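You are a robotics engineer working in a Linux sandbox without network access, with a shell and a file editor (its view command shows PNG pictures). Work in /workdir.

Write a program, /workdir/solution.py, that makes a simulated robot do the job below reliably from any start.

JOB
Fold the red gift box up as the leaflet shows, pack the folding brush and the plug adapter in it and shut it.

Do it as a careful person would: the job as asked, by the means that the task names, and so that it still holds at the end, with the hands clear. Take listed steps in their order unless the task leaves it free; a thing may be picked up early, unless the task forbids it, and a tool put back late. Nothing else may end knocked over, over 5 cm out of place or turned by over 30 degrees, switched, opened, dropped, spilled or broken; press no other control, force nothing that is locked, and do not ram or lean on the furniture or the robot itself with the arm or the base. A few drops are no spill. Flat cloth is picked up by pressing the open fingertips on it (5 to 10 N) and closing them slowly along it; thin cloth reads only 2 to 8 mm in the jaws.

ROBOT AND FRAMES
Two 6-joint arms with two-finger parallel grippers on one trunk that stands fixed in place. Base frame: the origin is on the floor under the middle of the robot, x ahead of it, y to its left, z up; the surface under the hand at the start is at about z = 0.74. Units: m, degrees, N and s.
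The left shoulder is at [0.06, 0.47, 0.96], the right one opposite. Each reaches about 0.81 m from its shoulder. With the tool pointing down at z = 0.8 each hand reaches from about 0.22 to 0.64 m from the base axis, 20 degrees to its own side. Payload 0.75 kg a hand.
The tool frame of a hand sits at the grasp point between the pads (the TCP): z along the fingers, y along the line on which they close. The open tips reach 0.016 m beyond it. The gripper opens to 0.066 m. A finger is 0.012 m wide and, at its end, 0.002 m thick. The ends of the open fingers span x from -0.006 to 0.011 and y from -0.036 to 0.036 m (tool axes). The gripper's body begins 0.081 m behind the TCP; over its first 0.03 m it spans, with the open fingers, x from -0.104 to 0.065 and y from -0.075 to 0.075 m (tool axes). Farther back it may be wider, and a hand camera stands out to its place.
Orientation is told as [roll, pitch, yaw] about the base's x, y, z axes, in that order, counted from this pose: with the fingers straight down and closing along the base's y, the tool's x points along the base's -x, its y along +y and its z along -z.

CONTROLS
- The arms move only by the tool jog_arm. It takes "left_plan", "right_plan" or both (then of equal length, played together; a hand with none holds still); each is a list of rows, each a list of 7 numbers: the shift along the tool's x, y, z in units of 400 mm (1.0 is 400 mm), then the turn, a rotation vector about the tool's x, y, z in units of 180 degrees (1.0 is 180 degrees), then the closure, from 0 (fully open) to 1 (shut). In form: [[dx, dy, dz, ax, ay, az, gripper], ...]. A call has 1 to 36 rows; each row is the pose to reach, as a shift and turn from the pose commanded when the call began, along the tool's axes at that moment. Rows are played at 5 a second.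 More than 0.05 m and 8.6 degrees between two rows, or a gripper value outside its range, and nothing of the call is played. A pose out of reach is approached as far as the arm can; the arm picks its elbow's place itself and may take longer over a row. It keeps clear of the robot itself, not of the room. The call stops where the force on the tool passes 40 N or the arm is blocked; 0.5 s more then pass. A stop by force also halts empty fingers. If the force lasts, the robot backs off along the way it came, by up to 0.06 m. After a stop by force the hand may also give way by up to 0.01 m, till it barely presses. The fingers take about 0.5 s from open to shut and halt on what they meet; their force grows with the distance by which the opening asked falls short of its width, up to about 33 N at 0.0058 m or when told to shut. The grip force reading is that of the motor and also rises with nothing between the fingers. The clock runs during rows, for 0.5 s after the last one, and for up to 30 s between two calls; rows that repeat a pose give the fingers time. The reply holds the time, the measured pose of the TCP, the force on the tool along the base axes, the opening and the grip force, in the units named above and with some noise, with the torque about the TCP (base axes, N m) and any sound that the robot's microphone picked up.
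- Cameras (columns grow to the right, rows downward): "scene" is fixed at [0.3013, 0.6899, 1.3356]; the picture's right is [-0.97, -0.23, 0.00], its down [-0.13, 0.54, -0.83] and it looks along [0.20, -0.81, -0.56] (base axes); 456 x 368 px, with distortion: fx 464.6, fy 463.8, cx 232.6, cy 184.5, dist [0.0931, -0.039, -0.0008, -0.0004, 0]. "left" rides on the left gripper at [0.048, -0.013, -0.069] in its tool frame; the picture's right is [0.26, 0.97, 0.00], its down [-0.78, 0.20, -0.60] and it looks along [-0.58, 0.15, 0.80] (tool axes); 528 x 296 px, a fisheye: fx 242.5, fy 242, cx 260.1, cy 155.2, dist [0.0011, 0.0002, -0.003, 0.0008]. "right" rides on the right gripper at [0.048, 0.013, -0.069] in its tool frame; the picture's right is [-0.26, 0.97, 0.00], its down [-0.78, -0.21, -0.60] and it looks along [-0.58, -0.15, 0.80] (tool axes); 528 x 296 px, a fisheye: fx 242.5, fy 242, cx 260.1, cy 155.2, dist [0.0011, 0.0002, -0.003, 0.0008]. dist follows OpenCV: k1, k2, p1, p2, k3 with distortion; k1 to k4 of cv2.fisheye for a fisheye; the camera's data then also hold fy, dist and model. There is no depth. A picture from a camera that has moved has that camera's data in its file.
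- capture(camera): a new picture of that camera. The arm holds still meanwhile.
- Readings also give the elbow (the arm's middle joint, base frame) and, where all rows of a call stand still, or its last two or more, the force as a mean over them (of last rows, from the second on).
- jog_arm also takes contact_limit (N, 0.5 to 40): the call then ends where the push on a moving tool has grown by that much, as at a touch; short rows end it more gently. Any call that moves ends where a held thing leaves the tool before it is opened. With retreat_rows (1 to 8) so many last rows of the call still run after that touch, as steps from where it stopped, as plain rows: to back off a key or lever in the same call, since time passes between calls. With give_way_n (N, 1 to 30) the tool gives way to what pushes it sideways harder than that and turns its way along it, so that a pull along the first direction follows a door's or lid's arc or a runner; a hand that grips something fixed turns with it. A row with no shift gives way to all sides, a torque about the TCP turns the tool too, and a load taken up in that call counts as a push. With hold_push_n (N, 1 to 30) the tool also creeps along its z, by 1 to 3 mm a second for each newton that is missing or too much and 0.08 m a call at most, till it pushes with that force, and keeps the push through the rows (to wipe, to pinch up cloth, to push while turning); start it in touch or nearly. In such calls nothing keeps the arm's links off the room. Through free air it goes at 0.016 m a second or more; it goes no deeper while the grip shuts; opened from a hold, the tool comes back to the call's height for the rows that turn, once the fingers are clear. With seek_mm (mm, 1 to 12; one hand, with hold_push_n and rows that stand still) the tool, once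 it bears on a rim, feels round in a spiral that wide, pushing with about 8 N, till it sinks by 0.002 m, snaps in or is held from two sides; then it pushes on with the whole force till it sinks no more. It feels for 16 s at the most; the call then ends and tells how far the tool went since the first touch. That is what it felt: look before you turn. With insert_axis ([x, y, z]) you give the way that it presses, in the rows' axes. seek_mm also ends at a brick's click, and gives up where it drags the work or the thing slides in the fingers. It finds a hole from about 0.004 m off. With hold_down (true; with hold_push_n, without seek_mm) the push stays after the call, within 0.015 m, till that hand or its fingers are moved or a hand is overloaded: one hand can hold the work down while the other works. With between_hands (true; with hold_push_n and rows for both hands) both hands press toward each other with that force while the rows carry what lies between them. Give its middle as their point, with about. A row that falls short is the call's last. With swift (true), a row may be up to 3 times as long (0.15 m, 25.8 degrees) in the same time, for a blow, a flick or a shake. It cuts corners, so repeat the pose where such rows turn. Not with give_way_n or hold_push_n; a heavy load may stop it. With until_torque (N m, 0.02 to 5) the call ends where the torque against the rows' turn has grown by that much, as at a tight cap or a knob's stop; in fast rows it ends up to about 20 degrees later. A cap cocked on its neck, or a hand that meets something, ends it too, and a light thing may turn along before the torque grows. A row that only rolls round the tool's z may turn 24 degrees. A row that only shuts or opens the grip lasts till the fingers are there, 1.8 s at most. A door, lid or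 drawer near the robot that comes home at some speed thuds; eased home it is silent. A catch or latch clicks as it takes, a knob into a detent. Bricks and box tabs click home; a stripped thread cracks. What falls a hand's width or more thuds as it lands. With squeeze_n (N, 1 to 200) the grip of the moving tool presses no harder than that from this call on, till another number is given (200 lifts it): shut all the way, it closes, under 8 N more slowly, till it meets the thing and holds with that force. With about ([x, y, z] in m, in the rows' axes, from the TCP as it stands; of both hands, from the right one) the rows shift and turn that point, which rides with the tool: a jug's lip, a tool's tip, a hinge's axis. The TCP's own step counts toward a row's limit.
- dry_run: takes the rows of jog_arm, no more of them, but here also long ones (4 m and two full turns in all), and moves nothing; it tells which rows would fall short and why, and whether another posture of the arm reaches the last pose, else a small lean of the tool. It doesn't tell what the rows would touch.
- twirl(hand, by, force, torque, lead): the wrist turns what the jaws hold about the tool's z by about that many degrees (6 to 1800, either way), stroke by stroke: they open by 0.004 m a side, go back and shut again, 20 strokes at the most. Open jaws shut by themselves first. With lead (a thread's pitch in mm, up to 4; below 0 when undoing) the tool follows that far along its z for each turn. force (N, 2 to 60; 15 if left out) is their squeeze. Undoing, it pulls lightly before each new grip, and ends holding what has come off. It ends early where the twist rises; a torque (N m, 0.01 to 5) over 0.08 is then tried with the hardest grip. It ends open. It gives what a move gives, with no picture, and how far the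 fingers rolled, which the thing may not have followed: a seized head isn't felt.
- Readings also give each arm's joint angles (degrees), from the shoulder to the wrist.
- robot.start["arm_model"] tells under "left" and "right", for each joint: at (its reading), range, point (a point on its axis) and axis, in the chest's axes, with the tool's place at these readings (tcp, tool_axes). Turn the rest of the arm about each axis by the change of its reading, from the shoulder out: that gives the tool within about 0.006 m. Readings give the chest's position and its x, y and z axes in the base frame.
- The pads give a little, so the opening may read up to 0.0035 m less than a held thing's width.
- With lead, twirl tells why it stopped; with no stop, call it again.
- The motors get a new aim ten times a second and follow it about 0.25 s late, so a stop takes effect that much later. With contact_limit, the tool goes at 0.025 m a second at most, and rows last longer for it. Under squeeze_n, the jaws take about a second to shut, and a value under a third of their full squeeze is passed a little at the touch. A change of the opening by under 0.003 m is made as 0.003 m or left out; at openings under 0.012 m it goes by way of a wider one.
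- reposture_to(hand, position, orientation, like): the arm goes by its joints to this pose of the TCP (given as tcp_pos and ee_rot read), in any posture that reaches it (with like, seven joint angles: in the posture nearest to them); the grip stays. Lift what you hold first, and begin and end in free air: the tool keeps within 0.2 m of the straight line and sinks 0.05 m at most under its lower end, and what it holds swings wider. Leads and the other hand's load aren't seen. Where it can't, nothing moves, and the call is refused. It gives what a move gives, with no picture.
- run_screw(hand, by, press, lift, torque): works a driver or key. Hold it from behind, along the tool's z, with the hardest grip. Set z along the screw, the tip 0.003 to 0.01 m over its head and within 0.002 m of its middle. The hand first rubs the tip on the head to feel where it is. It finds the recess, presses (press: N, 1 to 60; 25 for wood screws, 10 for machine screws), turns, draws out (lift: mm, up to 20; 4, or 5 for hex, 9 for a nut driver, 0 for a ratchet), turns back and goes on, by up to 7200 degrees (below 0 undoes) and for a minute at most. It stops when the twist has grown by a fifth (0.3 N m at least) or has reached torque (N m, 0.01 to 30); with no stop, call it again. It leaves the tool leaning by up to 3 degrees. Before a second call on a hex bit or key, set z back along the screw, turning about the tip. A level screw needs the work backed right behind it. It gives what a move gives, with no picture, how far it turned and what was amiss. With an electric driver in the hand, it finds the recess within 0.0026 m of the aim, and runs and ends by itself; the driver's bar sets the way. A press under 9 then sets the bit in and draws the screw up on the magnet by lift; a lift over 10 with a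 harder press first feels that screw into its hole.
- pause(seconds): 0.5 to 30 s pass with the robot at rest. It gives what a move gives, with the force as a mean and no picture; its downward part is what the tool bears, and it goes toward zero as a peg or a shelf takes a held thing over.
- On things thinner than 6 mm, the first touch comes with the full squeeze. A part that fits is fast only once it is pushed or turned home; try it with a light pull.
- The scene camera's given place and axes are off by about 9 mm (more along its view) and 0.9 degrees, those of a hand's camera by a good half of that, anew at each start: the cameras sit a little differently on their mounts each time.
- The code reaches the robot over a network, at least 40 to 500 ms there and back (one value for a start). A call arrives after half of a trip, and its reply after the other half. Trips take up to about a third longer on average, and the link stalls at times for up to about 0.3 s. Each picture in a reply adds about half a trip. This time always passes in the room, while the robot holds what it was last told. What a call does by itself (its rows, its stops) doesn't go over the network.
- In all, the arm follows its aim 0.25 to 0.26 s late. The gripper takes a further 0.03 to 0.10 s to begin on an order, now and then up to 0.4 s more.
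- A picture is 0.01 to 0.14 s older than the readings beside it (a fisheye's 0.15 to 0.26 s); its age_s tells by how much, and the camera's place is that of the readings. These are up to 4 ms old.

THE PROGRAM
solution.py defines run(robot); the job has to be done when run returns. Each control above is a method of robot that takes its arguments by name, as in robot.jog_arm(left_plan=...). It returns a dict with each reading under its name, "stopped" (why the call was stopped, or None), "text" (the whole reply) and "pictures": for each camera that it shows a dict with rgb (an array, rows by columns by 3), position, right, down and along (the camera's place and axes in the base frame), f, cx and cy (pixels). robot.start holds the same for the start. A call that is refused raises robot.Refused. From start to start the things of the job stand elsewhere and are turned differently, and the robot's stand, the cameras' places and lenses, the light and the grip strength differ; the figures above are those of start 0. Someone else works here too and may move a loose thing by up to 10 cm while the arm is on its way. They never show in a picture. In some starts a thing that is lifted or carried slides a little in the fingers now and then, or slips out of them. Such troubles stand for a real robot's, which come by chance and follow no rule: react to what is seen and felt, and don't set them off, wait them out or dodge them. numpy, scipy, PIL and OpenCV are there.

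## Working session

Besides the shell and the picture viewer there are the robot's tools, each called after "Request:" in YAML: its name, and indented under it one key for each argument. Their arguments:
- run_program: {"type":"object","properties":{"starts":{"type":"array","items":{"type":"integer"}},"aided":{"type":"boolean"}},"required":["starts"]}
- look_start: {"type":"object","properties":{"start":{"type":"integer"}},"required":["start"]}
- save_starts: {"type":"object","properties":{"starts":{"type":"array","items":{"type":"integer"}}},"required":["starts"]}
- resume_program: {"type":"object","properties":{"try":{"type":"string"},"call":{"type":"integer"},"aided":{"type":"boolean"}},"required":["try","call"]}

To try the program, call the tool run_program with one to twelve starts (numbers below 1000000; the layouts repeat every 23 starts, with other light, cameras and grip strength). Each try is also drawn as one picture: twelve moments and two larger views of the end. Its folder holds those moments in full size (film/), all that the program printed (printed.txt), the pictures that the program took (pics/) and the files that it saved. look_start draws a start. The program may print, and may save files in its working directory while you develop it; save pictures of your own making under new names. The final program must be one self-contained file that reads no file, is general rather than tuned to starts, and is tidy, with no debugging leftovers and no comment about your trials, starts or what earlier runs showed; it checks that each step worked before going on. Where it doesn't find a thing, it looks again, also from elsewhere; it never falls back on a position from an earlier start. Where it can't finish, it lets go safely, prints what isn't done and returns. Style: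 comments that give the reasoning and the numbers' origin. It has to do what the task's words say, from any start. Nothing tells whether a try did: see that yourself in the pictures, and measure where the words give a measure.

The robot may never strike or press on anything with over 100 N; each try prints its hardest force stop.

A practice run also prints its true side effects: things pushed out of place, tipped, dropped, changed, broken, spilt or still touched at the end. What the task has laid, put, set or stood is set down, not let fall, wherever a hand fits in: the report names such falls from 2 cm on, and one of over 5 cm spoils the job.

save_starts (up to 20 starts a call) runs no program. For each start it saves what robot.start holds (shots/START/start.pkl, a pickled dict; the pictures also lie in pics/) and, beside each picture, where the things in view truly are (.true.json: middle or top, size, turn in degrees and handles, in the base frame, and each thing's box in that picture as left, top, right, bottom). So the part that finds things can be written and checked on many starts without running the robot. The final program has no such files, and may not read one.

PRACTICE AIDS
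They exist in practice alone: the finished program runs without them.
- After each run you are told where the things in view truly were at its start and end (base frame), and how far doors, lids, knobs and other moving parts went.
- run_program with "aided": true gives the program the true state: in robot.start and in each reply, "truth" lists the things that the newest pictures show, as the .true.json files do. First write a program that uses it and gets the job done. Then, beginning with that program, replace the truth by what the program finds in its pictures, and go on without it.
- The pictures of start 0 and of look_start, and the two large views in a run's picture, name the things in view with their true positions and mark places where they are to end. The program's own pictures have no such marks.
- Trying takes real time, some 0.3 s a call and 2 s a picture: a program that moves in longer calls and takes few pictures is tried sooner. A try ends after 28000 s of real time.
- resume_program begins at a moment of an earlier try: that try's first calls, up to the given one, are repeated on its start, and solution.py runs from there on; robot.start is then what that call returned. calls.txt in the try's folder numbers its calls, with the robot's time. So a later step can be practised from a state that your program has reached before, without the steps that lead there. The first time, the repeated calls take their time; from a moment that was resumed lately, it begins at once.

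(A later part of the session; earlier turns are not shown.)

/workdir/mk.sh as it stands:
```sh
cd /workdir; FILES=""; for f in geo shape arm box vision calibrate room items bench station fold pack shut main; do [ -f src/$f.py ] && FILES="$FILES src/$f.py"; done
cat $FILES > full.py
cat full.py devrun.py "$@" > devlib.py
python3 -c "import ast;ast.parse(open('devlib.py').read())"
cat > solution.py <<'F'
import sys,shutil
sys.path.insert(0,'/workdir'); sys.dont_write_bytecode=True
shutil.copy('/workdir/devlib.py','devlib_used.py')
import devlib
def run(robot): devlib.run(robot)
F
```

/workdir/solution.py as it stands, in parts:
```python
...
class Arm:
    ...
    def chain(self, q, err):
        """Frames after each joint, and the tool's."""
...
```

```bash
cd /workdir && cat seq.py mont.py | head -80; cat devrun.py; ls runs/123_start253012/pics | tail -60 | tr '\n' ' '; echo; ls runs/123_start299014/pics | tail -80 | tr '\n' ' '
```

```text
import sys,glob,numpy as np,cv2,os
d,a,b=sys.argv[1],int(sys.argv[2]),int(sys.argv[3])
P=sorted([p for p in glob.glob('runs/'+d+'/pics/*.png') if a<=int(os.path.basename(p).split('_')[0])<=b],key=lambda p:int(os.path.basename(p).split('_')[0]))
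T=[]
for p in P[:24]:
    im=cv2.resize(cv2.imread(p),(320,180)); cv2.putText(im,os.path.basename(p)[:-4],(3,14),0,.45,(0,255,255),1); T.append(im)
while len(T)%4: T.append(T[0]*0)
cv2.imwrite('seq.png',np.vstack([np.hstack(T[i:i+4]) for i in range(0,len(T),4)])); print(len(P))
import sys,glob,numpy as np,cv2,os
tiles=[]
for d in sorted(glob.glob('runs/%s_start*'%sys.argv[1])):
    P=sorted([p for p in glob.glob(d+'/pics/*.png') if 'scene' not in p],key=lambda p:int(os.path.basename(p).split('_')[0]))
    def teal(im):
        b,g,r=[im[...,k].astype(float) for k in range(3)]; return ((g-r)/(g+25)>.4)&(b>r)&(g>50)
    def crop(im,c,s=80):
        im=cv2.copyMakeBorder(im,s,s,s,s,0); x,y=int(c[0])+s,int(c[1])+s; return cv2.resize(im[y-s:y+s,x-s:x+s],(200,200))
    best=None
    for p in P[::-1][4:]:
        im=cv2.imread(p); m=teal(im); n,lab,st,ce=cv2.connectedComponentsWithStats(m.astype(np.uint8))
        if n<2: continue
        k=1+st[1:,4].argmax()
        if st[k,4]<500: continue
        ring=cv2.dilate((lab==k).astype(np.uint8),np.ones((31,31)))>0
        if ((im[...,2].astype(int)-im[...,1]>25)&ring).sum()<1200: continue
        c=crop(im,ce[k]); w=(c.min(2)>0.6*c.max(2))&(c.min(2)>90)
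        wn=w[50:150,50:150].sum()
        if best is None or wn>best[0]: best=(wn,c,p)
        if len(P)-P.index(p)>18: break
    a=best[1].copy(); cv2.putText(a,d.split('start')[1]+' #'+os.path.basename(best[2])[:-4],(3,14),0,.45,(0,255,255),1)
    im=cv2.imread(P[-2]); red=(im[...,2].astype(int)-im[...,1]>50); n,lab,st,ce=cv2.connectedComponentsWithStats(red.astype(np.uint8)); k=1+st[1:,4].argmax()
    tiles.append(np.hstack([a,crop(im,ce[k],95)]))
while len(tiles)%3: tiles.append(tiles[0]*0)
cv2.imwrite('mont.png',np.vstack([np.hstack(tiles[i:i+3]) for i in range(0,len(tiles),3)]))

# ======================= dev wrapper
import pickle,os,sys,traceback,time
np.set_printoptions(linewidth=200,suppress=True,precision=1)
NAMES={'lid':'lid','lid flap':'flap','back wall':'back','left lid wing':'left_wing','right lid wing':'right_wing','left front ear':'left_front_ear','right front ear':'right_front_ear','left back ear':'left_back_ear','right back ear':'right_back_ear','left side':'left_side','right side':'right_side','front wall':'front','wall top':'rim','inner wall':'inner'}
SHORT={n:(''.join(w[0] for w in n.split('_')).upper() if '_' in n else n) for n in PANELS}
PIV={'lid':(0,123.8),'flap':(0,246.6),'back':(0,66.5),'left_wing':(-87,185.5),'right_wing':(87,185.5),'left_front_ear':(-120.7,-63.2),'right_front_ear':(120.7,-63.2),'left_back_ear':(-120.7,63.2),'right_back_ear':(120.7,63.2),'left_side':(-91.5,0),'right_side':(91.5,0),'front':(0,-66.5),'rim':(0,-123.5),'inner':(0,-130.5)}
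def truth_box(things,old=None,guess=None):
    T={t['name'].replace('red gift box ',''):t for t in things}
    B=Box(old or {}); parts={NAMES[k]:t for k,t in T.items() if k in NAMES}
    for n,t in parts.items(): B[n]=t['now']
    t=T.get('red gift box')
    if t: B.update(x=t['centre'][0]*1000,y=t['centre'][1]*1000,yaw=t['yaw'])
    if 'inside' in T: B['yaw']=T['inside']['yaw']
    ref=guess or old
    if ref and abs(wrap(B['yaw']-ref['yaw']))>135: B['yaw']=wrap(B['yaw']+180)
    def known(n): return n=='base' or (n in parts and known(PANELS[n][0]))
    use=[n for n in parts if known(PANELS[n][0])]
    if use:
        x0=np.array([B['x'],B['y'],B['yaw']],float)
        def res(x):
            b=B.but(x=x[0],y=x[1],yaw=x[2]); fr=b.frames(); F=b.pose
            return np.r_[np.concatenate([(apply(F@fr[n],mm(*PIV[n],1.5))-parts[n]['pivot'])[:2]*1000 for n in use]),(x-x0)*([1,1,1] if t else [.001,.001,.01])]
        x=least_squares(res,x0,max_nfev=5).x; B.update(x=x[0],y=x[1],yaw=x[2])
    B.seen=set(parts); B.lift=(t['centre'][2]-.7415,t.get('tilt')) if t else None
    return B
def brief(B,skip=True):
    return '(%.0f %.0f %.1f) '%(B['x'],B['y'],B['yaw'])+' '.join('%s%s%.0f'%(SHORT[n],'=' if n in getattr(B,'seen',PANELS) else '~',B[n]) for n in PANELS if n!='base' and abs(B[n])>1.5 and not(skip and n in SIDES+EARS+['front'] and abs(B[n]-88)<4.6) and not(skip and n in('rim','inner') and abs(B['inner']-99)<5 and abs(B['rim']-82)<5))+(' UP%.0f,%s'%(B.lift[0]*1000,B.lift[1]) if getattr(B,'lift',None) and (B.lift[0]>.0015 or (B.lift[1] or 0)>1) else '')
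class DevBench(Worker):
    def __init__(s,robot):
        s.calls=0; s.log=[]; s.seen=robot.start.get('truth',[]); s._tb=None; s._old=None; s.npic=0; s.wall=0
        super().__init__(robot)
    def call(s,control,**k):
        t=time.time(); r=super().call(control,**k); s.calls+=1; s.wall+=time.time()-t
        if 'truth' in r: s.seen=r['truth']; s._old=s._tb or s._old; s._tb=None
        for l in r['text'].split('\n'):
            if any(w in l for w in('heard','stopped','short')) and 'truth' not in l: print('   ',s.calls,'NOTE',l[:200])
        return r
    def view(s,arm=None):
        v=super().view(arm); s.npic+=1
        s.log.append(dict(call=s.calls,pic={k:(x.hand if k=='arm' and x else x) for k,x in v.pic.items()},camera=v.camera,open=np.packbits(v.open>0),truth=s.seen,box=s.box and dict(s.box),err=[a.err for a in s.arms]))
        return v
    @property
    def true(s):
        if s._tb is None: s._tb=truth_box(s.seen,s._old,s.box)
        return s._tb
    def tell(s,a,tag=''):
        if not s.seen: print(s.calls,tag,a.hand[0],'gap %.1f'%a.gap); return
        F=inv(s.box.pose); T=F@a.now; D=F@a.goal
        P=apply(inv(s.true.pose)@a.now,np.array([[3,k*a.gap/2,16] for k in(1,-1)])/1000)*1000
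        f=lambda v,n=0:','.join('%.*f'%(n,x) for x in v)
        print(s.calls,tag,a.hand[0],'off',f((T[:3,3]-D[:3,3])*1000),'tips',f(P[0],1),f(P[1],1),'F',f(F[:3,:3]@a.force),'gap %.1f'%a.gap,brief(s.true))
    def mark(s,name):
        rb,lg=s.robot,s.log; s.robot=None; s.log=[]
        pickle.dump(s,open('ck_%s_%d.pkl'%(name,s.calls),'wb')); s.robot,s.log=rb,lg; print('MARK',name,s.calls,'pics',s.npic,'wall %.0f cpu %.0f sim %.0f'%(s.wall,time.process_time(),s.reply['time_s']))
    def diff(s):
        if not s.seen: return brief(s.box)
        B,T=s.box,s.true
        return brief(B)+' | err %.0f %.0f %.1f '%(B['x']-T['x'],B['y']-T['y'],wrap(B['yaw']-T['yaw']))+' '.join('%s%+.0f'%(SHORT[n],B[n]-T[n]) for n in T.seen if abs(B[n]-T[n])>(3.5 if n not in ('rim','inner') else 8))+(' UP%.0f,%s'%(T.lift[0]*1000,T.lift[1]) if T.lift and (T.lift[0]>.0015 or (T.lift[1] or 0)>1) else '')
    verbose=False
    def together(s,tracks,hold=0,**o):
        try: super().together(tracks,hold,**o)
        finally:
            if s.verbose:
                for t in tracks:
                    if t[0].busy: s.tell(t[0],'    ')
    def look(s):
        MM.clear()
        try: super().look()
        finally: print(s.calls,'look',' '.join(MM),s.diff())
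    def glance(s,arm,*a,**k):
        MM.clear(); B=s.box
        try: super().glance(arm,*a,**k)
        finally: print(s.calls,' glance',arm.hand[0],' '.join(MM),'%.1f %.1f %.1f'%tuple(s.box[k]-B[k] for k in('x','y','yaw')),s.diff().split('|')[-1] if s.loose else '')
    def station(s,*a):
        r=super().station(*a); print(s.calls,'station',r[0].hand[0].upper(),r[1] if len(str(r[1]))<40 else ''); return r
    def shift_box(s,goal,sc):
        super().shift_box(goal,sc); print(s.calls,' shifted',s.diff())
    def grip(s,arm,*a,**k):
        g=super().grip(arm,*a,**k); s.tell(arm,'  grip'); return g
    def anchor(s,*a):
        B=s.box; super().anchor(*a); print(s.calls,'  anchor %.1f %.1f'%(s.box['x']-B['x'],s.box['y']-B['y']),s.diff().split('|')[-1])
MM=[]; _mm=mismatch
def mismatch(*a):
    r=_mm(*a); MM.append('%.3f'%r); return r
_fi=find_item
def find_item(*a):
    r=_fi(*a); print('   find',a[0].name[:4],'%.2f'%r[1],r[0][:2,3]*1000); return r
def chain(b,resumed,upto=99):
    if not resumed: b.survey(b.calibrate()); print(b.diff(),'edge %.3f'%b.edge); b.stage=0; b.mark('s0')
    for k,(what,step,names,done) in enumerate(stages(b)):
        if b.stage<=k<upto:
            print('==',k,what); b.persist(step,names,done); b.stage=k+1; b.mark('s%d'%(k+1))
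def run(robot):
    sys.stdout=open('dev.txt','w',buffering=1)
    if robot.start['time_s']>0.5: b=pickle.load(open('/workdir/resume.pkl','rb')); b.robot=robot; b.loose=dict(b.loose); b.boxed=getattr(b,"boxed",None) or dict(getattr(b,"packed",{})); b.lid_bend=getattr(b,"lid_bend",30); b.fallen=getattr(b,"fallen",set()); b.laid=getattr(b,"laid",set(b.boxed))
    else: b=DevBench(robot)
    try: body(b,robot.start['time_s']>0.5)
    except Exception: traceback.print_exc(file=sys.stdout)
    finally: pickle.dump(b.log,open('log.pkl','wb'))
823_left.json 823_left.png 824_right.json 824_right.png 828_left.json 828_left.png 847_right.json 847_right.png 869_left.json 869_left.png 870_right.json 870_right.png 875_right.json 875_right.png 896_left.json 896_left.png 897_right.json 897_right.png 901_right.json 901_right.png 922_left.json 922_left.png 923_right.json 923_right.png 927_right.json 927_right.png 947_left.json 947_left.png 948_right.json 948_right.png 952_right.json 952_right.png 973_left.json 973_left.png 974_right.json 974_right.png 975_left.json 975_left.png 976_right.json 976_right.png 977_left.json 977_left.png 978_right.json 978_right.png 979_left.json 979_left.png 980_right.json 980_right.png 981_left.json 981_left.png 982_right.json 982_right.png 983_left.json 983_left.png 984_right.json 984_right.png 985_left.json 985_left.png 986_right.json 986_right.png 
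820_right.json 820_right.png 823_right.json 823_right.png 837_left.json 837_left.png 840_right.json 840_right.png 843_right.json 843_right.png 848_left.json 848_left.png 849_right.json 849_right.png 853_right.json 853_right.png 874_left.json 874_left.png 875_right.json 875_right.png 878_left.json 878_left.png 888_left.json 888_left.png 889_right.json 889_right.png 893_left.json 893_left.png 898_left.json 898_left.png 899_right.json 899_right.png 903_left.json 903_left.png 908_left.json 908_left.png 909_right.json 909_right.png 913_left.json 913_left.png 918_left.json 918_left.png 919_right.json 919_right.png 923_left.json 923_left.png 929_left.json 929_left.png 930_right.json 930_right.png 934_left.json 934_left.png 939_left.json 939_left.png 940_right.json 940_right.png 944_left.json 944_left.png 949_left.json 949_left.png 950_right.json 950_right.png 954_left.json 954_left.png 959_left.json 959_left.png 960_right.json 960_right.png 964_left.json 964_left.png 969_left.json 969_left.png 970_right.json 970_right.png 974_left.json 974_left.png 979_left.json 979_left.png 980_right.json 980_right.png 
```

```bash
cd /workdir && cat src/vision.py; cat src/arm.py
```

```text
# ------------------------------------------------------------ seeing the box
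# The box is found by laying its model on the red in the pictures: first by area, which
# works from far off, then edge by edge, which is good to a fraction of a pixel.

def edge_table():
    """All panels' borders in 5 mm pieces: panel number, start, middle, direction, and whether red."""
    rows = []
    for number, panel in enumerate(PANELS.values()):
        starts, ways = border(panel.corners, 5)
        rows.append((np.full(len(starts), number), starts / 1000, (starts + np.roll(starts, -1, 0)) / 2000, ways))
    number, starts, middles, ways = map(np.concatenate, zip(*rows))
    # Edges cut across the flutes show the brown core, so only the face beside them is red.
    return number, starts, middles, np.c_[ways, 0 * number], np.abs(ways[:, 1]) < 0.5


EDGE_PANEL, EDGE_START, EDGE_MIDDLE, EDGE_WAY, EDGE_RED = edge_table()
EDGE_CUTS = np.flatnonzero(np.diff(EDGE_PANEL)) + 1


class View:
    """A picture, the camera's true pose, and which pixels are surely card or surely not."""

    def __init__(self, pic, camera, robot_parts=()):
        self.pic, self.camera = pic, camera
        self.rgb = cv2.GaussianBlur(pic["rgb"].astype(np.float32), (0, 0), 0.7)
        self.size = np.array(self.rgb.shape[1::-1])
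        self.red = self.rgb[..., 0] - self.rgb[..., 1:].max(2)
        self.open = 1.0 - cv2.dilate(self.hull(robot_parts), np.ones((15, 15)))
        if pic["model"] == "fisheye":         # its picture ends in a circle
            rows, columns = np.indices(self.open.shape)
            self.open[np.hypot(columns - pic["cx"], rows - pic["cy"]) > 1.05 * pic["f"]] = 0
        # Card has 0.5 to 0.6 of this share, lit or in shadow; wood and a warmly lit mat stay under 0.27.
        share = self.red / (self.rgb[..., 0] + 25)
        light = self.rgb[..., 1:].mean(2)
        clear = (share < 0.23) & (light > 0.25 * np.percentile(light, 92))
        self.vote = (self.open * (1.0 * (share > 0.33) - clear)).astype(np.float32)

    def fill(self, polygons, zoom=1):
        mask = np.zeros(self.size[::-1] * zoom, np.uint8)
        for polygon in polygons:
            corners = ((np.clip(polygon, -900, 1500) + 0.5) * zoom - 0.5) * 16
            cv2.fillPoly(mask, [corners.round().astype(np.int32)], 1, shift=4)
        return mask

    def hull(self, bodies):
        """The pixels that convex bodies cover, each given by points of the room."""
        bodies = [apply(inv(self.camera), points) for points in bodies]
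        return self.fill([cv2.convexHull(project(self.pic, p[p[:, 2] > 0.01]).astype(np.float32))[:, 0]
                          for p in bodies if (p[:, 2] > 0.01).any()])

    def pixels(self, points):
        """Where points of the room appear, and whether that is within the picture and not behind the robot."""
        points = apply(inv(self.camera), points)
        uv = project(self.pic, points)
        within = (points[..., 2] > 0.01) & (uv > 2).all(-1) & (uv < self.size - 3).all(-1)
        column, row = np.moveaxis(np.clip(uv, 0, self.size - 1).astype(int), -1, 0)
        return uv, within & (self.open[row, column] > 0)

    def at(self, image, points):
        """An image's values at a table of points of the room; NaN where they aren't seen."""
        uv, seen = self.pixels(points)
        return np.where(seen, sample(image, uv), np.nan)


def panel_frames(box, camera):
    return inv(camera) @ box.pose @ np.array(list(box.frames().values()))


def on_panels(frames, number, points):
    return (frames[number, :3, :3] @ points[..., None])[..., 0] + frames[number, :3, 3]


def edge_height(frames, depth):
    """Height in the flat card of the red edge: depth 0 is the face toward the camera, 1 the other."""
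    inner_face_seen = inv(frames)[EDGE_PANEL, 2, 3] > 0
    return np.where(inner_face_seen, 1 - depth * EDGE_RED, depth * EDGE_RED) * CARD / 1000


def silhouette(view, frames, depths=(0,), zoom=1):
    polygons = []
    for depth in depths:
        points = on_panels(frames, EDGE_PANEL, np.c_[EDGE_START, edge_height(frames, depth)])
        polygons += [uv for uv, z in zip(np.split(project(view.pic, points), EDGE_CUTS),
                                         np.split(points[:, 2], EDGE_CUTS)) if z.max() > 0]
    return view.fill(polygons, zoom)


def outline(view, frames):
    """The model's edge points that lie on its outline: panel number, flat place, pixel, outward normal."""
    mask = silhouette(view, frames, (0, 0.5, 1), zoom=3)
    keep = np.r_[np.ones_like(EDGE_RED), EDGE_RED]
    number, way = np.r_[EDGE_PANEL, EDGE_PANEL][keep], np.r_[EDGE_WAY, EDGE_WAY][keep]
    flat = np.vstack([np.c_[EDGE_MIDDLE, edge_height(frames, depth)] for depth in (0, 1)])[keep]
    points = on_panels(frames, number, flat)
    uv = project(view.pic, points)
    along = project(view.pic, on_panels(frames, number, flat + way / 1000)) - uv
    normal = unit(along[:, ::-1] * (1, -1) + 1e-9)
    free = [sample(mask, (uv[:, None] + k * normal[:, None] * [[0.6], [3], [5]] + 0.5) * 3 - 0.5).max(1) == 0
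            for k in (1, -1)]
    ok = (free[0] != free[1]) & (points[:, 2] > 0.01) & (uv > 4).all(1) & (uv < view.size - 5).all(1)
    return number[ok], flat[ok], uv[ok], (normal * np.where(free[0], 1, -1)[:, None])[ok]


def match(view, frames, reach):
    """For each outline point the nearest step from card to background, up to `reach` pixels away."""
    number, flat, uv, normal = outline(view, frames)
    if not len(uv):
        return number, flat, uv, normal
    steps = np.arange(-reach - 3, reach + 3.1, 0.5)
    line = uv[:, None] + normal[:, None] * steps[:, None]
    red, vote, offsets = sample(view.red, line), sample(view.vote, line), steps[6:-6]
    drop = (red[:, 4:-8] - red[:, 8:-4]) * (vote[:, :-12] > 0.5) * (vote[:, 12:] < -0.5)
    best = np.clip(np.argmax(drop * (1 - 0.4 * np.abs(offsets) / reach), 1), 1, len(offsets) - 2)
    a, b, c = (drop[np.arange(len(uv)), best + k] for k in (-1, 0, 1))
    offset = offsets[best] + np.clip(0.25 * (a - c) / (a - 2 * b + c - 1e-9), -0.25, 0.25)
    ok = (b > 8) & (a > 0) & (c > 0) & (b >= a) & (b >= c)
    return number[ok], flat[ok], (uv + normal * offset[:, None])[ok], normal[ok]


def climb(score, x, count, sizes):
    """Compass search in the first `count` numbers of x."""
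    best = score(x)
    for size in sizes:
        for _ in range(8):
            before = best
            for step in np.vstack([np.eye(len(x))[:count], -np.eye(len(x))[:count]]) * size:
                value = score(x + step)
                if value > best:
                    best, x = value, x + step
            if best == before:
                break
    return x


def fit_area(views, state, x, count, scans=()):
    """Fit by area. state(x) gives the panels' frames in each view; x is in standard deviations."""
    areas = [max(silhouette(view, frames).sum(), 2000) for view, frames in zip(views, state(x))]

    def score(x):
        covered = [cv2.sumElems(view.vote * silhouette(view, frames))[0] for view, frames in zip(views, state(x))]
        return np.mean(np.divide(covered, areas)) - 0.001 * np.abs(x).sum()

    x = climb(score, x, count, (2, 1))
    for i, values in scans:
        x = max([x] + [np.where(np.arange(len(x)) == i, value, x) for value in values], key=score)
    return climb(score, x, count, (1, 0.5, 0.25))


def fit_edges(views, state, x, reaches=(10, 5, 3, 2)):
    """Fit by edges. Gives x, its information matrix, and how many points of the outline were met."""
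    for reach in reaches:
        found = [match(view, frames, reach) for view, frames in zip(views, state(x))]

        def misses(x):
            return np.concatenate([((project(view.pic, on_panels(frames, number, flat)) - uv) * normal).sum(1)
                                   for view, frames, (number, flat, uv, normal) in zip(views, state(x), found)] + [x])

        fit = least_squares(misses, x, loss="cauchy", f_scale=max(reach / 4, 0.7), max_nfev=6)
        x = fit.x
    return x, fit.jac.T @ fit.jac, int((np.abs(fit.fun[:-len(x)]) < 1.5).sum())


def mismatch(views, box):
    """Card missing well inside the model's outline, or seen just outside it, as a share of its area."""
    wrong = area = 0
    for view in views:
        mask = silhouette(view, panel_frames(box, view.camera), (0, 1))
        inner = cv2.erode(mask, np.ones((5, 5)))
        outer, around = (cv2.dilate(mask, np.ones((n, n))) for n in (5, 41))
        if box["back"]:           # from then on the items may hide the floor
            inner &= 1 - view.hull([apply(box.pose, lattice((-86, -56, 3), (86, 64, 28), 20))])
        wrong += np.sum(inner * (view.vote < 0)) + np.sum((around - outer) * (view.vote > 0))
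        area += np.sum(mask * view.open)
    return wrong / area if area > 1500 else 1.0


def see_box(views, box, loose=(), shift=12.0):
    """Fit the box to the views. It may have shifted (mm); `loose` creases may be at any angle."""
    spread = {"x": shift, "y": shift, "yaw": shift / 3, **dict.fromkeys(loose, 12.0)}
    count = len(spread)
    # A crease that was never bent is flat; the others may have crept by a few degrees.
    spread.update({name: 2.0 for name in PANELS if box[name] and name not in spread})

    def model(x):
        values = {name: box[name] + spread[name] * value for name, value in zip(spread, x)}
        return box.but(**values | {name: min(max(values[name], -45), 115) for name in values if name in PANELS})

    def state(x):
        return [panel_frames(model(x), view.camera) for view in views]

    scans = [(3 + i, (np.arange(-15, 111, 15) - box[name]) / spread[name]) for i, name in enumerate(loose)]
    return model(fit_edges(views, state, fit_area(views, state, np.zeros(len(spread)), count, scans))[0])


def locate_camera(view, box):
    """The camera's pose in the box's frame, its information matrix, and how many points of the outline were met."""
    spread = np.array([0.03, 0.03, 0.03, 0.01, 0.01, 0.01])

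    def state(x):
        return [panel_frames(box, view.camera @ twist(x * spread))]

    x, information, met = fit_edges([view], state, fit_area([view], state, np.zeros(6), 6), (20, 10, 5, 3, 2))
    return inv(box.pose) @ view.camera @ twist(x * spread), information / np.outer(spread, spread), met


def search_box(views, box, distance, angle):
    """The place within that distance (mm) and angle at which most of the model lies on red, and that share."""
    points = np.random.default_rng(0).permutation(box.points())
    votes = [cv2.blur(view.vote, (5, 5)) for view in views]

    def best_near(x, y, yaw, ticks, count):
        x, y = np.add(list(product(ticks, ticks)), (x, y)).T
        placed = apply(box.but(x=x, y=y, yaw=yaw).pose, points[:count])
        shares = np.clip(np.nansum([view.at(v, placed) for view, v in zip(views, votes)], 0), -1, 1).mean(1)
        return shares.max(), x[shares.argmax()], y[shares.argmax()], yaw

    coarse = [best_near(box["x"], box["y"], box["yaw"] + yaw, np.arange(-distance, distance + 1, 20), 250)
              for yaw in range(-angle, angle + 1, 12)]
    share, x, y, yaw = max(best_near(x, y, yaw + more, np.arange(-24, 25, 6), 2000)
                           for _, x, y, yaw in sorted(coarse)[-6:] for more in (-4, 0, 4))
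    return box.but(x=x, y=y, yaw=wrap(yaw)), share


# -------------------------------------------------------------------- arms

class Trouble(Exception):
    """A step did not go as planned."""


DOWN = turn(1, 180)
LINKS = 0.3059, 0.3, 0.2          # upper arm, forearm, wrist to TCP (arm_model)
KINK = np.radians(11.31)          # the upper arm's bend: its angle less the shoulder's reading
LIMITS = np.radians([[-175, -92.7, -9.3, -175, -105, -175], [175, 81.3, 166.7, 175, 126, 175]])
STIFFNESS = np.degrees([0.9, 4.6, 4.0, 0.6, 0.65, 0.18])  # N m / rad, from pressing on the table
JOINTS = [0, 1, 3, 4, 5, 6]       # of the seven readings; the third never moves


class Arm:
    """Kinematics and servo model of one arm.

    `err` holds what the readings don't know: the base's turn and shift (6), the joints'
    zero errors (6) and the camera's mount (6). Poses that include it are called true.
    """

    def __init__(self, hand, start):
        self.hand = hand
        self.mirror = np.array([-1, 1, 1, -1, 1, -1]) if hand == "left" else np.ones(6)
        self.kink = np.array([0, KINK, -KINK, 0, 0, 0])
        self.shoulder = np.add(start["arm_model"][hand]["point"][1], start["chest position"])
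        self.err = np.zeros(18)
        self.update(start)
        self.mount = inv(self.read) @ camera_pose(start["pictures"][hand])
        self.command = self.read      # the pose last commanded
        self.aim = self.q             # the joints that command is to give
        self.sense = np.zeros(6)      # the way each joint last moved
        self.closure = 0.0
        self.load = None              # the held item's middle in the tool frame, and its half sizes (mm)
        self.busy = False             # at work, and not to be sent out of the way

    def update(self, reply):
        R = Rotation.from_euler("xyz", reply[self.hand + "_ee_rot"], degrees=True).as_matrix()
        self.read = pose(R, reply[self.hand + "_tcp_pos"]) @ DOWN
        q = np.radians(reply[self.hand + "_joint angles"])[JOINTS] * self.mirror + self.kink
        self.q = self.refine(q, self.read)
        self.gap = 1000 * reply[self.hand + "_finger_gap"]
        self.force = np.array(reply.get(self.hand + "_mean force", reply[self.hand + "_force"]))

    def chain(self, q, err):
        """Frames after each joint, and the tool's."""
        q = np.asarray(q) + err[6:12]
        T, frames = pose(p=self.shoulder) @ twist(err), []
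        for i, (axis, length) in enumerate(zip((2, 1, 1, 2, 1, 2), (0, 0, LINKS[0], LINKS[1], 0, 0))):
            T = T @ pose(p=length * Z) @ about(axis, q[..., i])
            frames.append(T)
        return frames + [T @ pose(p=LINKS[2] * Z)]

    def fk(self, q, err=None):
        return self.chain(q, self.err if err is None else err)[-1]

    def nominal(self, q):
        return self.fk(q, np.zeros(18))

    def axes(self, q):
        """Origins and axes of the joints, and the tool's pose."""
        frames = self.chain(q, np.zeros(18))
        axes = [T[:3, k] for T, k in zip(frames, (2, 1, 1, 2, 1, 2))]
        return np.array(frames)[:6, :3, 3], np.array(axes), frames[-1]

    def refine(self, q, read):
        """The joint readings are rounded to 0.1 degrees; the pose reading is finer."""
        at, axes, T = self.axes(q)
        J = np.vstack([np.cross(axes, T[:3, 3] - at).T, 0.1 * axes.T])
        e = np.r_[read[:3, 3] - T[:3, 3], 0.1 * rotvec(read[:3, :3] @ T[:3, :3].T)]
        return q + np.linalg.solve(J.T @ J + 1e-4 * np.eye(6), J.T @ e)

    def ik(self, T):
        """Joints for true poses, elbow up and wrist not flipped; NaN where out of reach."""
        T = inv(pose(p=self.shoulder) @ twist(self.err)) @ T
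        x, y, z = np.moveaxis(T[..., :3, 3] - LINKS[2] * T[..., :3, 2], -1, 0)
        a, b = LINKS[:2]
        cos = (x * x + y * y + z * z - a * a - b * b) / (2 * a * b)
        bend = np.arccos(np.where(np.abs(cos) < 1, cos, np.nan))
        waist = np.arctan2(y, x)
        lift = np.arctan2(np.hypot(x, y), z) - np.arctan2(b * np.sin(bend), a + b * np.cos(bend))
        M = about(1, -lift - bend) @ about(2, -waist) @ T
        wrist = [np.arctan2(M[..., 1, 2], M[..., 0, 2]), np.arccos(np.clip(M[..., 2, 2], -1, 1)),
                 np.arctan2(M[..., 2, 1], -M[..., 2, 0])]
        return np.stack([waist, lift, bend] + wrist, -1) - self.err[6:12]

    def slack(self, q):
        """Degrees left along a joint path (last but one axis) to a limit or a singular posture."""
        room = np.degrees(np.minimum(q - LIMITS[0], LIMITS[1] - q))
        room[..., 1] *= 2         # a degree at the shoulder is worth more than one at the wrist
        room[..., 2] = np.minimum(room[..., 2], np.degrees(q[..., 2]) - 15)
        room[..., 4] = np.minimum(room[..., 4], np.degrees(q[..., 4]) - 8)
        jump = np.abs(np.diff(q, axis=-2)).max((-1, -2), initial=0) > 2.2
        return np.where(jump, -99, np.nan_to_num(room, nan=-99).min((-1, -2)))

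    @property
    def now(self):
        return self.fk(self.q)

    @property
    def goal(self):
        return self.fk(self.aim)

    @property
    def empty(self):
        return self.gap < 66 * (1 - self.closure) + 1.5

    def heading(self, points):
        """The direction (degrees) from the shoulder to points."""
        x, y, _ = np.moveaxis(points - self.shoulder, -1, 0)
        return np.degrees(np.arctan2(y, x))

    def camera(self, q, err=None):
        err = self.err if err is None else err
        return self.fk(q, err) @ self.mount @ twist(err[12:])

    def parts(self, q, gap):
        """Points that span the hand's parts, the forearm and the upper arm."""
        frames = self.chain(q, self.err)
        return [apply(frames[-1], p) for p in hand_parts(gap)] + [apply(frames[i], LINK_POINTS) for i in (2, 1)]

    def off_stand(self, q, gap):
        """Distance (mm) of the hand from the limit at the robot's stand, which goes by the readings."""
        hand = apply(self.nominal(q), hand_points(gap))
        return 1000 * np.maximum(hand[..., 0] - STAND[0], hand[..., 2] - STAND[1]).min(-1)

    def clearance(self, q, gap, points):
        """Least distance (mm) of hand, load and forearm from the points and the stand, for each posture."""
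        frames = self.chain(q, self.err)
        p = apply(inv(frames[2]), points)
        p[..., 2] -= np.clip(p[..., 2], 0, LINKS[1])
        forearm = 1000 * np.linalg.norm(p, axis=-1).min(-1, initial=1) - 45
        # The stand's limit has its own margin, so it weighs less than real things.
        stand = self.off_stand(q, gap)
        stand = np.where(stand > 0, 10 + 3 * stand, stand)
        distances = [hand_distance(frames[-1], gap, points), forearm, stand]
        if self.load:
            outside = 1000 * np.abs(apply(inv(frames[-1] @ self.load[0]), points)) - self.load[1]
            distances.append(block(*np.moveaxis(outside, -1, 0)).min(-1))
        return np.min(distances, 0)

    def play_of(self, q):
        """How far each joint sags under the links' weight, and the friction band by which it trails.

        Masses and bands were fitted to free moves.
        """
        at, axes, T = self.axes(q)
        weight = np.zeros(6)
        for mass, centre, n in ((0.8, (at[1] + at[2]) / 2, 2), (0.75, (at[2] + at[4]) / 2, 4),
                                (0.75, apply(T, mm(-15, 0, -120)), 6), (0.1, apply(T, mm(0, 0, -148)), 5)):
            weight[:n] += np.sum(axes[:n] * np.cross(centre - at[:n], -9.81 * mass * Z), 1)
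        return (np.radians([0, 0.158, 0.18, 0.65, 0.45, 0]) * weight,
                np.radians([0.26, 0.13 + 0.08 * abs(weight[1]), 0.45, 0.12, 0.09, 0.22]))

    def lead(self, q, push):
        """The command that brings the soft joints to q and has them push with that force (N)."""
        at, axes, T = self.axes(q)
        sag, band = self.play_of(q)
        self.sense = np.clip(self.sense + (q - self.aim) / np.radians(0.08), -1, 1)
        self.aim = q
        return q - sag + self.sense * band + np.cross(axes, T[:3, 3] - at) @ push / STIFFNESS

    def note_stop(self):
        """A stop makes the measured pose the command; by the time of the reading, the arm has sagged from it."""
        sag, band = self.play_of(self.q)
        self.command = self.nominal(self.q - sag + np.clip(sag, -band, band))


def closure_for(gap):
    return float(np.clip(1 - gap / 66, 0, 1))


class Body:
    """Plays paths of true poses on the robot and takes pictures."""

    def __init__(self, robot):
        self.robot = robot
        self.arms = [Arm(hand, robot.start) for hand in ("left", "right")]
        self.reply = robot.start
        self.clicks = 0           # how many have been heard

    def call(self, control, **arguments):
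        try:
            reply = getattr(self.robot, control)(**arguments)
        except self.robot.Refused as refusal:
            raise Trouble(f"{control} was refused: {refusal}")
        self.clicks += "".join(re.findall("heard:.*", reply["text"])).count("click")
        if "left_tcp_pos" in reply:
            self.reply = reply
            for arm in self.arms:
                arm.update(reply)
        return reply

    def sync(self, arm, q):
        """Go to joints q close by. Rows are relative to the last command; this makes it known exactly."""
        q = arm.lead(q, np.zeros(3))
        T = arm.nominal(q)
        like = np.zeros(7)
        like[JOINTS] = np.degrees((q - arm.kink) * arm.mirror)
        angles = Rotation.from_matrix((T @ DOWN)[:3, :3]).as_euler("xyz", degrees=True)
        self.call("reposture_to", hand=arm.hand, position=T[:3, 3].tolist(), orientation=angles.tolist(),
                  like=like.tolist())
        arm.command = T

    def play(self, arm, joints, gap=None, push=0.0, hold=0, **options):
        self.together([(arm, joints, gap, push)], hold, **options)

    def together(self, tracks, hold=0, **options):
        """Play equally long tracks (arm, joints, gaps in mm, push in N: downward or a vector)."""
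        arms, paths = [track[0] for track in tracks], []
        for arm, joints, gap, push in tracks:
            gaps = np.broadcast_to(66 * (1 - arm.closure) if gap is None else gap, len(joints))
            push = -push * Z if np.isscalar(push) else push
            paths.append([(arm.nominal(arm.lead(q, push)), closure_for(g)) for q, g in zip(joints, gaps)])
        rows, last = [], [arm.command for arm in arms]
        for goals in zip(*paths):
            n = max(len(polyline([A, B], 0.048, 8.3)) - 1 for A, (B, _) in zip(last, goals))
            rows += [[(between(A, B, k / n), c) for A, (B, c) in zip(last, goals)] for k in range(1, n + 1)]
            last = [B for B, _ in goals]
        rows += rows[-1:] * hold
        while rows:
            plans = {arm.hand + "_plan": [] for arm in arms}
            for row in rows[:36]:
                for arm, (T, closure) in zip(arms, row):
                    D = inv(arm.command) @ T
                    plans[arm.hand + "_plan"].append([*D[:3, 3] / 0.4, *rotvec(D[:3, :3]) / np.pi, closure])
            stopped = self.call("jog_arm", **{k: np.array(v).tolist() for k, v in plans.items()}, **options)["stopped"]
            for arm, (T, closure) in zip(arms, row):
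                arm.command, arm.closure = T, closure
                if stopped:
                    arm.note_stop()
            # Card that snaps over between the fingers ends a call as a lost load would; then the rest follows.
            snapped = re.search(r"row (\d+).*left the tool", stopped or "")
            if stopped and (not snapped or any(arm.load for arm in arms)):
                for arm in arms:
                    arm.aim = arm.q
                raise Trouble(f"the arm was stopped: {stopped}")
            rows = rows[min(int(snapped[1]), len(rows) - 1) if snapped else 36:]

    def go(self, arm, *poses, step=0.015, degrees=5, **how):
        """Follow straight pieces through true poses."""
        joints = arm.ik(polyline([arm.goal, *poses], step, degrees))
        if arm.slack(joints) < -4:
            raise Trouble(f"the {arm.hand} arm cannot follow its path")
        self.play(arm, joints[1:], **how)

    def swing(self, arm, *postures, **how):
        """Go through postures along straight lines in joint space."""
        corners = [arm.aim, *postures]
        dense = np.vstack([np.linspace(a, b, int(np.abs(b - a).max() / 0.015) + 2) for a, b in zip(corners, postures)])
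        poses, keep = arm.fk(dense), [0]
        for i in range(1, len(dense)):
            d, a = apart(poses[keep[-1]], poses[i])
            if d > 0.03 or a > 6.5:
                keep.append(i)
        self.play(arm, np.vstack([dense[keep[1:]], postures[-1]]), **how)

    def picture(self, arm=None):
        name = arm.hand if arm else "scene"
        pic = dict(self.call("capture", camera=name)["pictures"][name], arm=arm)
        if arm:
            pic.update(q=arm.refine(arm.q, camera_pose(pic) @ inv(arm.mount)), gap=arm.gap)
        return pic
```

```bash
cd /workdir && python seq.py 123_start299014 837 900 && cp seq.png seqA.png && python seq.py 123_start253012 820 976 && cp seq.png seqB.png; sed -n '780,925p' runs/123_start299014/calls.txt | awk '{printf "%s:%s ", $1, substr($4,1,4)}'; echo; sed -n '765,919p' runs/123_start253012/calls.txt | awk '{printf "%s:%s ", $1, substr($4,1,4)}'
```

```text
14
20
780:repo 781:capt 782:jog_ 783:repo 784:capt 785:jog_ 786:repo 787:capt 788:jog_ 789:repo 790:jog_ 791:repo 792:capt 793:capt 794:jog_ 795:repo 796:jog_ 797:capt 798:jog_ 799:jog_ 800:jog_ 801:jog_ 802:repo 803:jog_ 804:jog_ 805:jog_ 806:jog_ 807:jog_ 808:jog_ 809:repo 810:jog_ 811:jog_ 812:jog_ 813:jog_ 814:repo 815:jog_ 816:repo 817:capt 818:capt 819:jog_ 820:repo 821:capt 822:jog_ 823:jog_ 824:jog_ 825:jog_ 826:jog_ 827:jog_ 828:repo 829:jog_ 830:repo 831:capt 832:capt 833:jog_ 834:repo 835:jog_ 836:capt 837:jog_ 838:jog_ 839:jog_ 840:repo 841:capt 842:capt 843:jog_ 844:repo 845:jog_ 846:capt 847:jog_ 848:jog_ 849:jog_ 850:repo 851:capt 852:capt 853:jog_ 854:repo 855:jog_ 856:capt 857:jog_ 858:jog_ 859:jog_ 860:repo 861:capt 862:capt 863:jog_ 864:repo 865:jog_ 866:capt 867:jog_ 868:jog_ 869:jog_ 870:repo 871:capt 872:capt 873:jog_ 874:repo 875:jog_ 876:capt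 877:jog_ 878:jog_ 879:jog_ 880:repo 881:capt 882:capt 883:jog_ 884:repo 885:jog_ 886:capt 887:jog_ 888:jog_ 889:jog_ 890:repo 891:capt 892:capt 893:jog_ 894:repo 895:jog_ 896:capt 897:jog_ 898:jog_ 899:jog_ 900:repo 901:capt 902:capt 903:jog_ 904:repo 905:jog_ 906:capt 907:jog_ 908:jog_ 909:jog_ 910:repo 911:capt 912:capt 913:jog_ 914:repo 915:jog_ 916:capt 917:jog_ 918:jog_ 919:jog_ 920:repo 921:capt 922:capt 
765:capt 766:jog_ 767:repo 768:jog_ 769:jog_ 770:jog_ 771:jog_ 772:jog_ 773:jog_ 774:jog_ 775:jog_ 776:jog_ 777:jog_ 778:jog_ 779:jog_ 780:jog_ 781:repo 782:jog_ 783:capt 784:jog_ 785:jog_ 786:jog_ 787:jog_ 788:repo 789:jog_ 790:jog_ 791:jog_ 792:jog_ 793:jog_ 794:jog_ 795:jog_ 796:jog_ 797:jog_ 798:jog_ 799:jog_ 800:jog_ 801:jog_ 802:repo 803:jog_ 804:repo 805:capt 806:capt 807:jog_ 808:repo 809:jog_ 810:capt 811:jog_ 812:jog_ 813:repo 814:jog_ 815:jog_ 816:jog_ 817:jog_ 818:jog_ 819:jog_ 820:jog_ 821:jog_ 822:jog_ 823:jog_ 824:jog_ 825:jog_ 826:jog_ 827:jog_ 828:repo 829:jog_ 830:repo 831:capt 832:capt 833:jog_ 834:repo 835:jog_ 836:capt 837:jog_ 838:jog_ 839:repo 840:jog_ 841:jog_ 842:jog_ 843:jog_ 844:jog_ 845:jog_ 846:jog_ 847:jog_ 848:jog_ 849:jog_ 850:jog_ 851:jog_ 852:jog_ 853:repo 854:jog_ 855:repo 856:capt 857:capt 858:jog_ 859:repo 860:jog_ 861:capt 862:jog_ 863:jog_ 864:repo 865:jog_ 866:jog_ 867:jog_ 868:jog_ 869:jog_ 870:jog_ 871:jog_ 872:jog_ 873:jog_ 874:jog_ 875:jog_ 876:jog_ 877:jog_ 878:repo 879:jog_ 880:repo 881:capt 882:capt 883:jog_ 884:repo 885:jog_ 886:capt 887:jog_ 888:jog_ 889:repo 890:jog_ 891:jog_ 892:jog_ 893:jog_ 894:jog_ 895:jog_ 896:jog_ 897:jog_ 898:jog_ 899:jog_ 900:jog_ 901:jog_ 902:jog_ 903:repo 904:jog_ 905:repo 906:capt 907:capt 908:capt 909:capt 910:capt 911:capt 912:capt 913:capt 914:capt 915:capt 916:capt 917:capt 918:capt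 919:capt 
```

View /workdir/seqA.png

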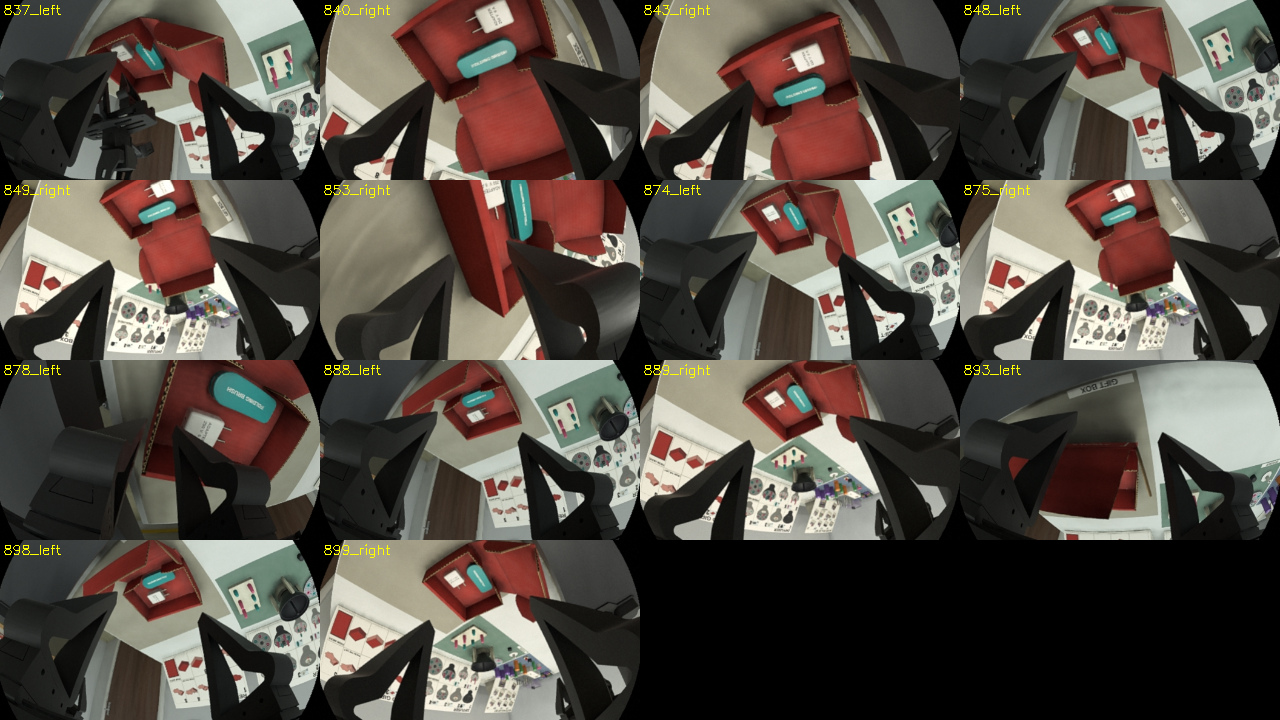

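View /workdir/seqB.png

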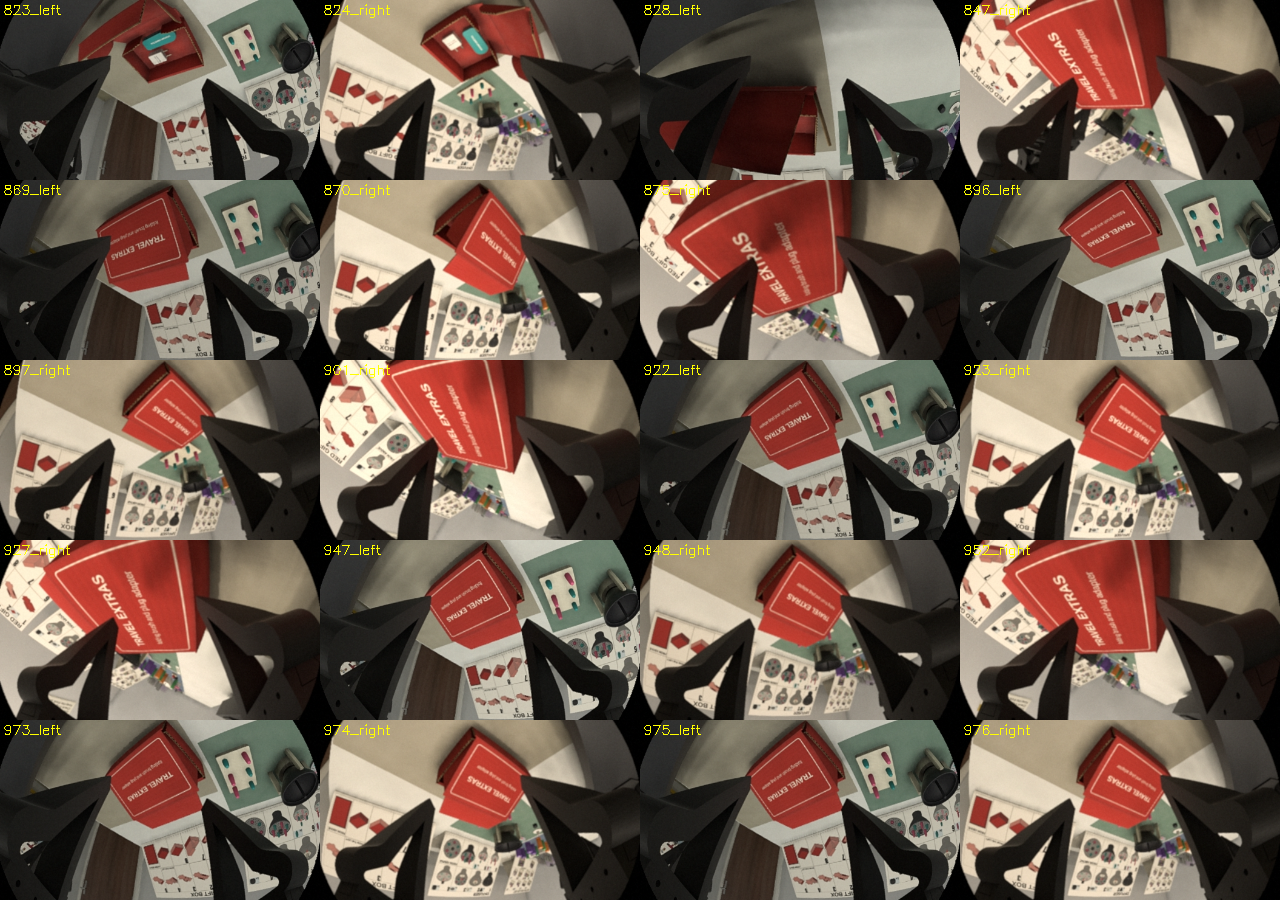

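```bash
cd /workdir && cat > exp.py <<'E'
def body(b,resumed):
    chain(b,resumed,10); b.verbose=True; chain(b,True,12)
E
sh mk.sh exp.py; cat solution.py; cat ed.py
```

```text
import sys,shutil
sys.path.insert(0,'/workdir'); sys.dont_write_bytecode=True
shutil.copy('/workdir/devlib.py','devlib_used.py')
import devlib
def run(robot): devlib.run(robot)
def sub(f,a,b,n=1):
    f='/workdir/src/'+f+'.py' if '.' not in f else f
    s=open(f).read(); assert a in s,(f,a); open(f,'w').write(s.replace(a,b) if n==0 else s.replace(a,b,n))
def cut(f,a,b,new):
    """replace from marker a up to (not including) marker b"""
    f='/workdir/src/'+f+'.py' if '.' not in f else f
    s=open(f).read(); i=s.index(a); j=s.index(b,i+1) if b else len(s); open(f,'w').write(s[:i]+new+s[j:])
```

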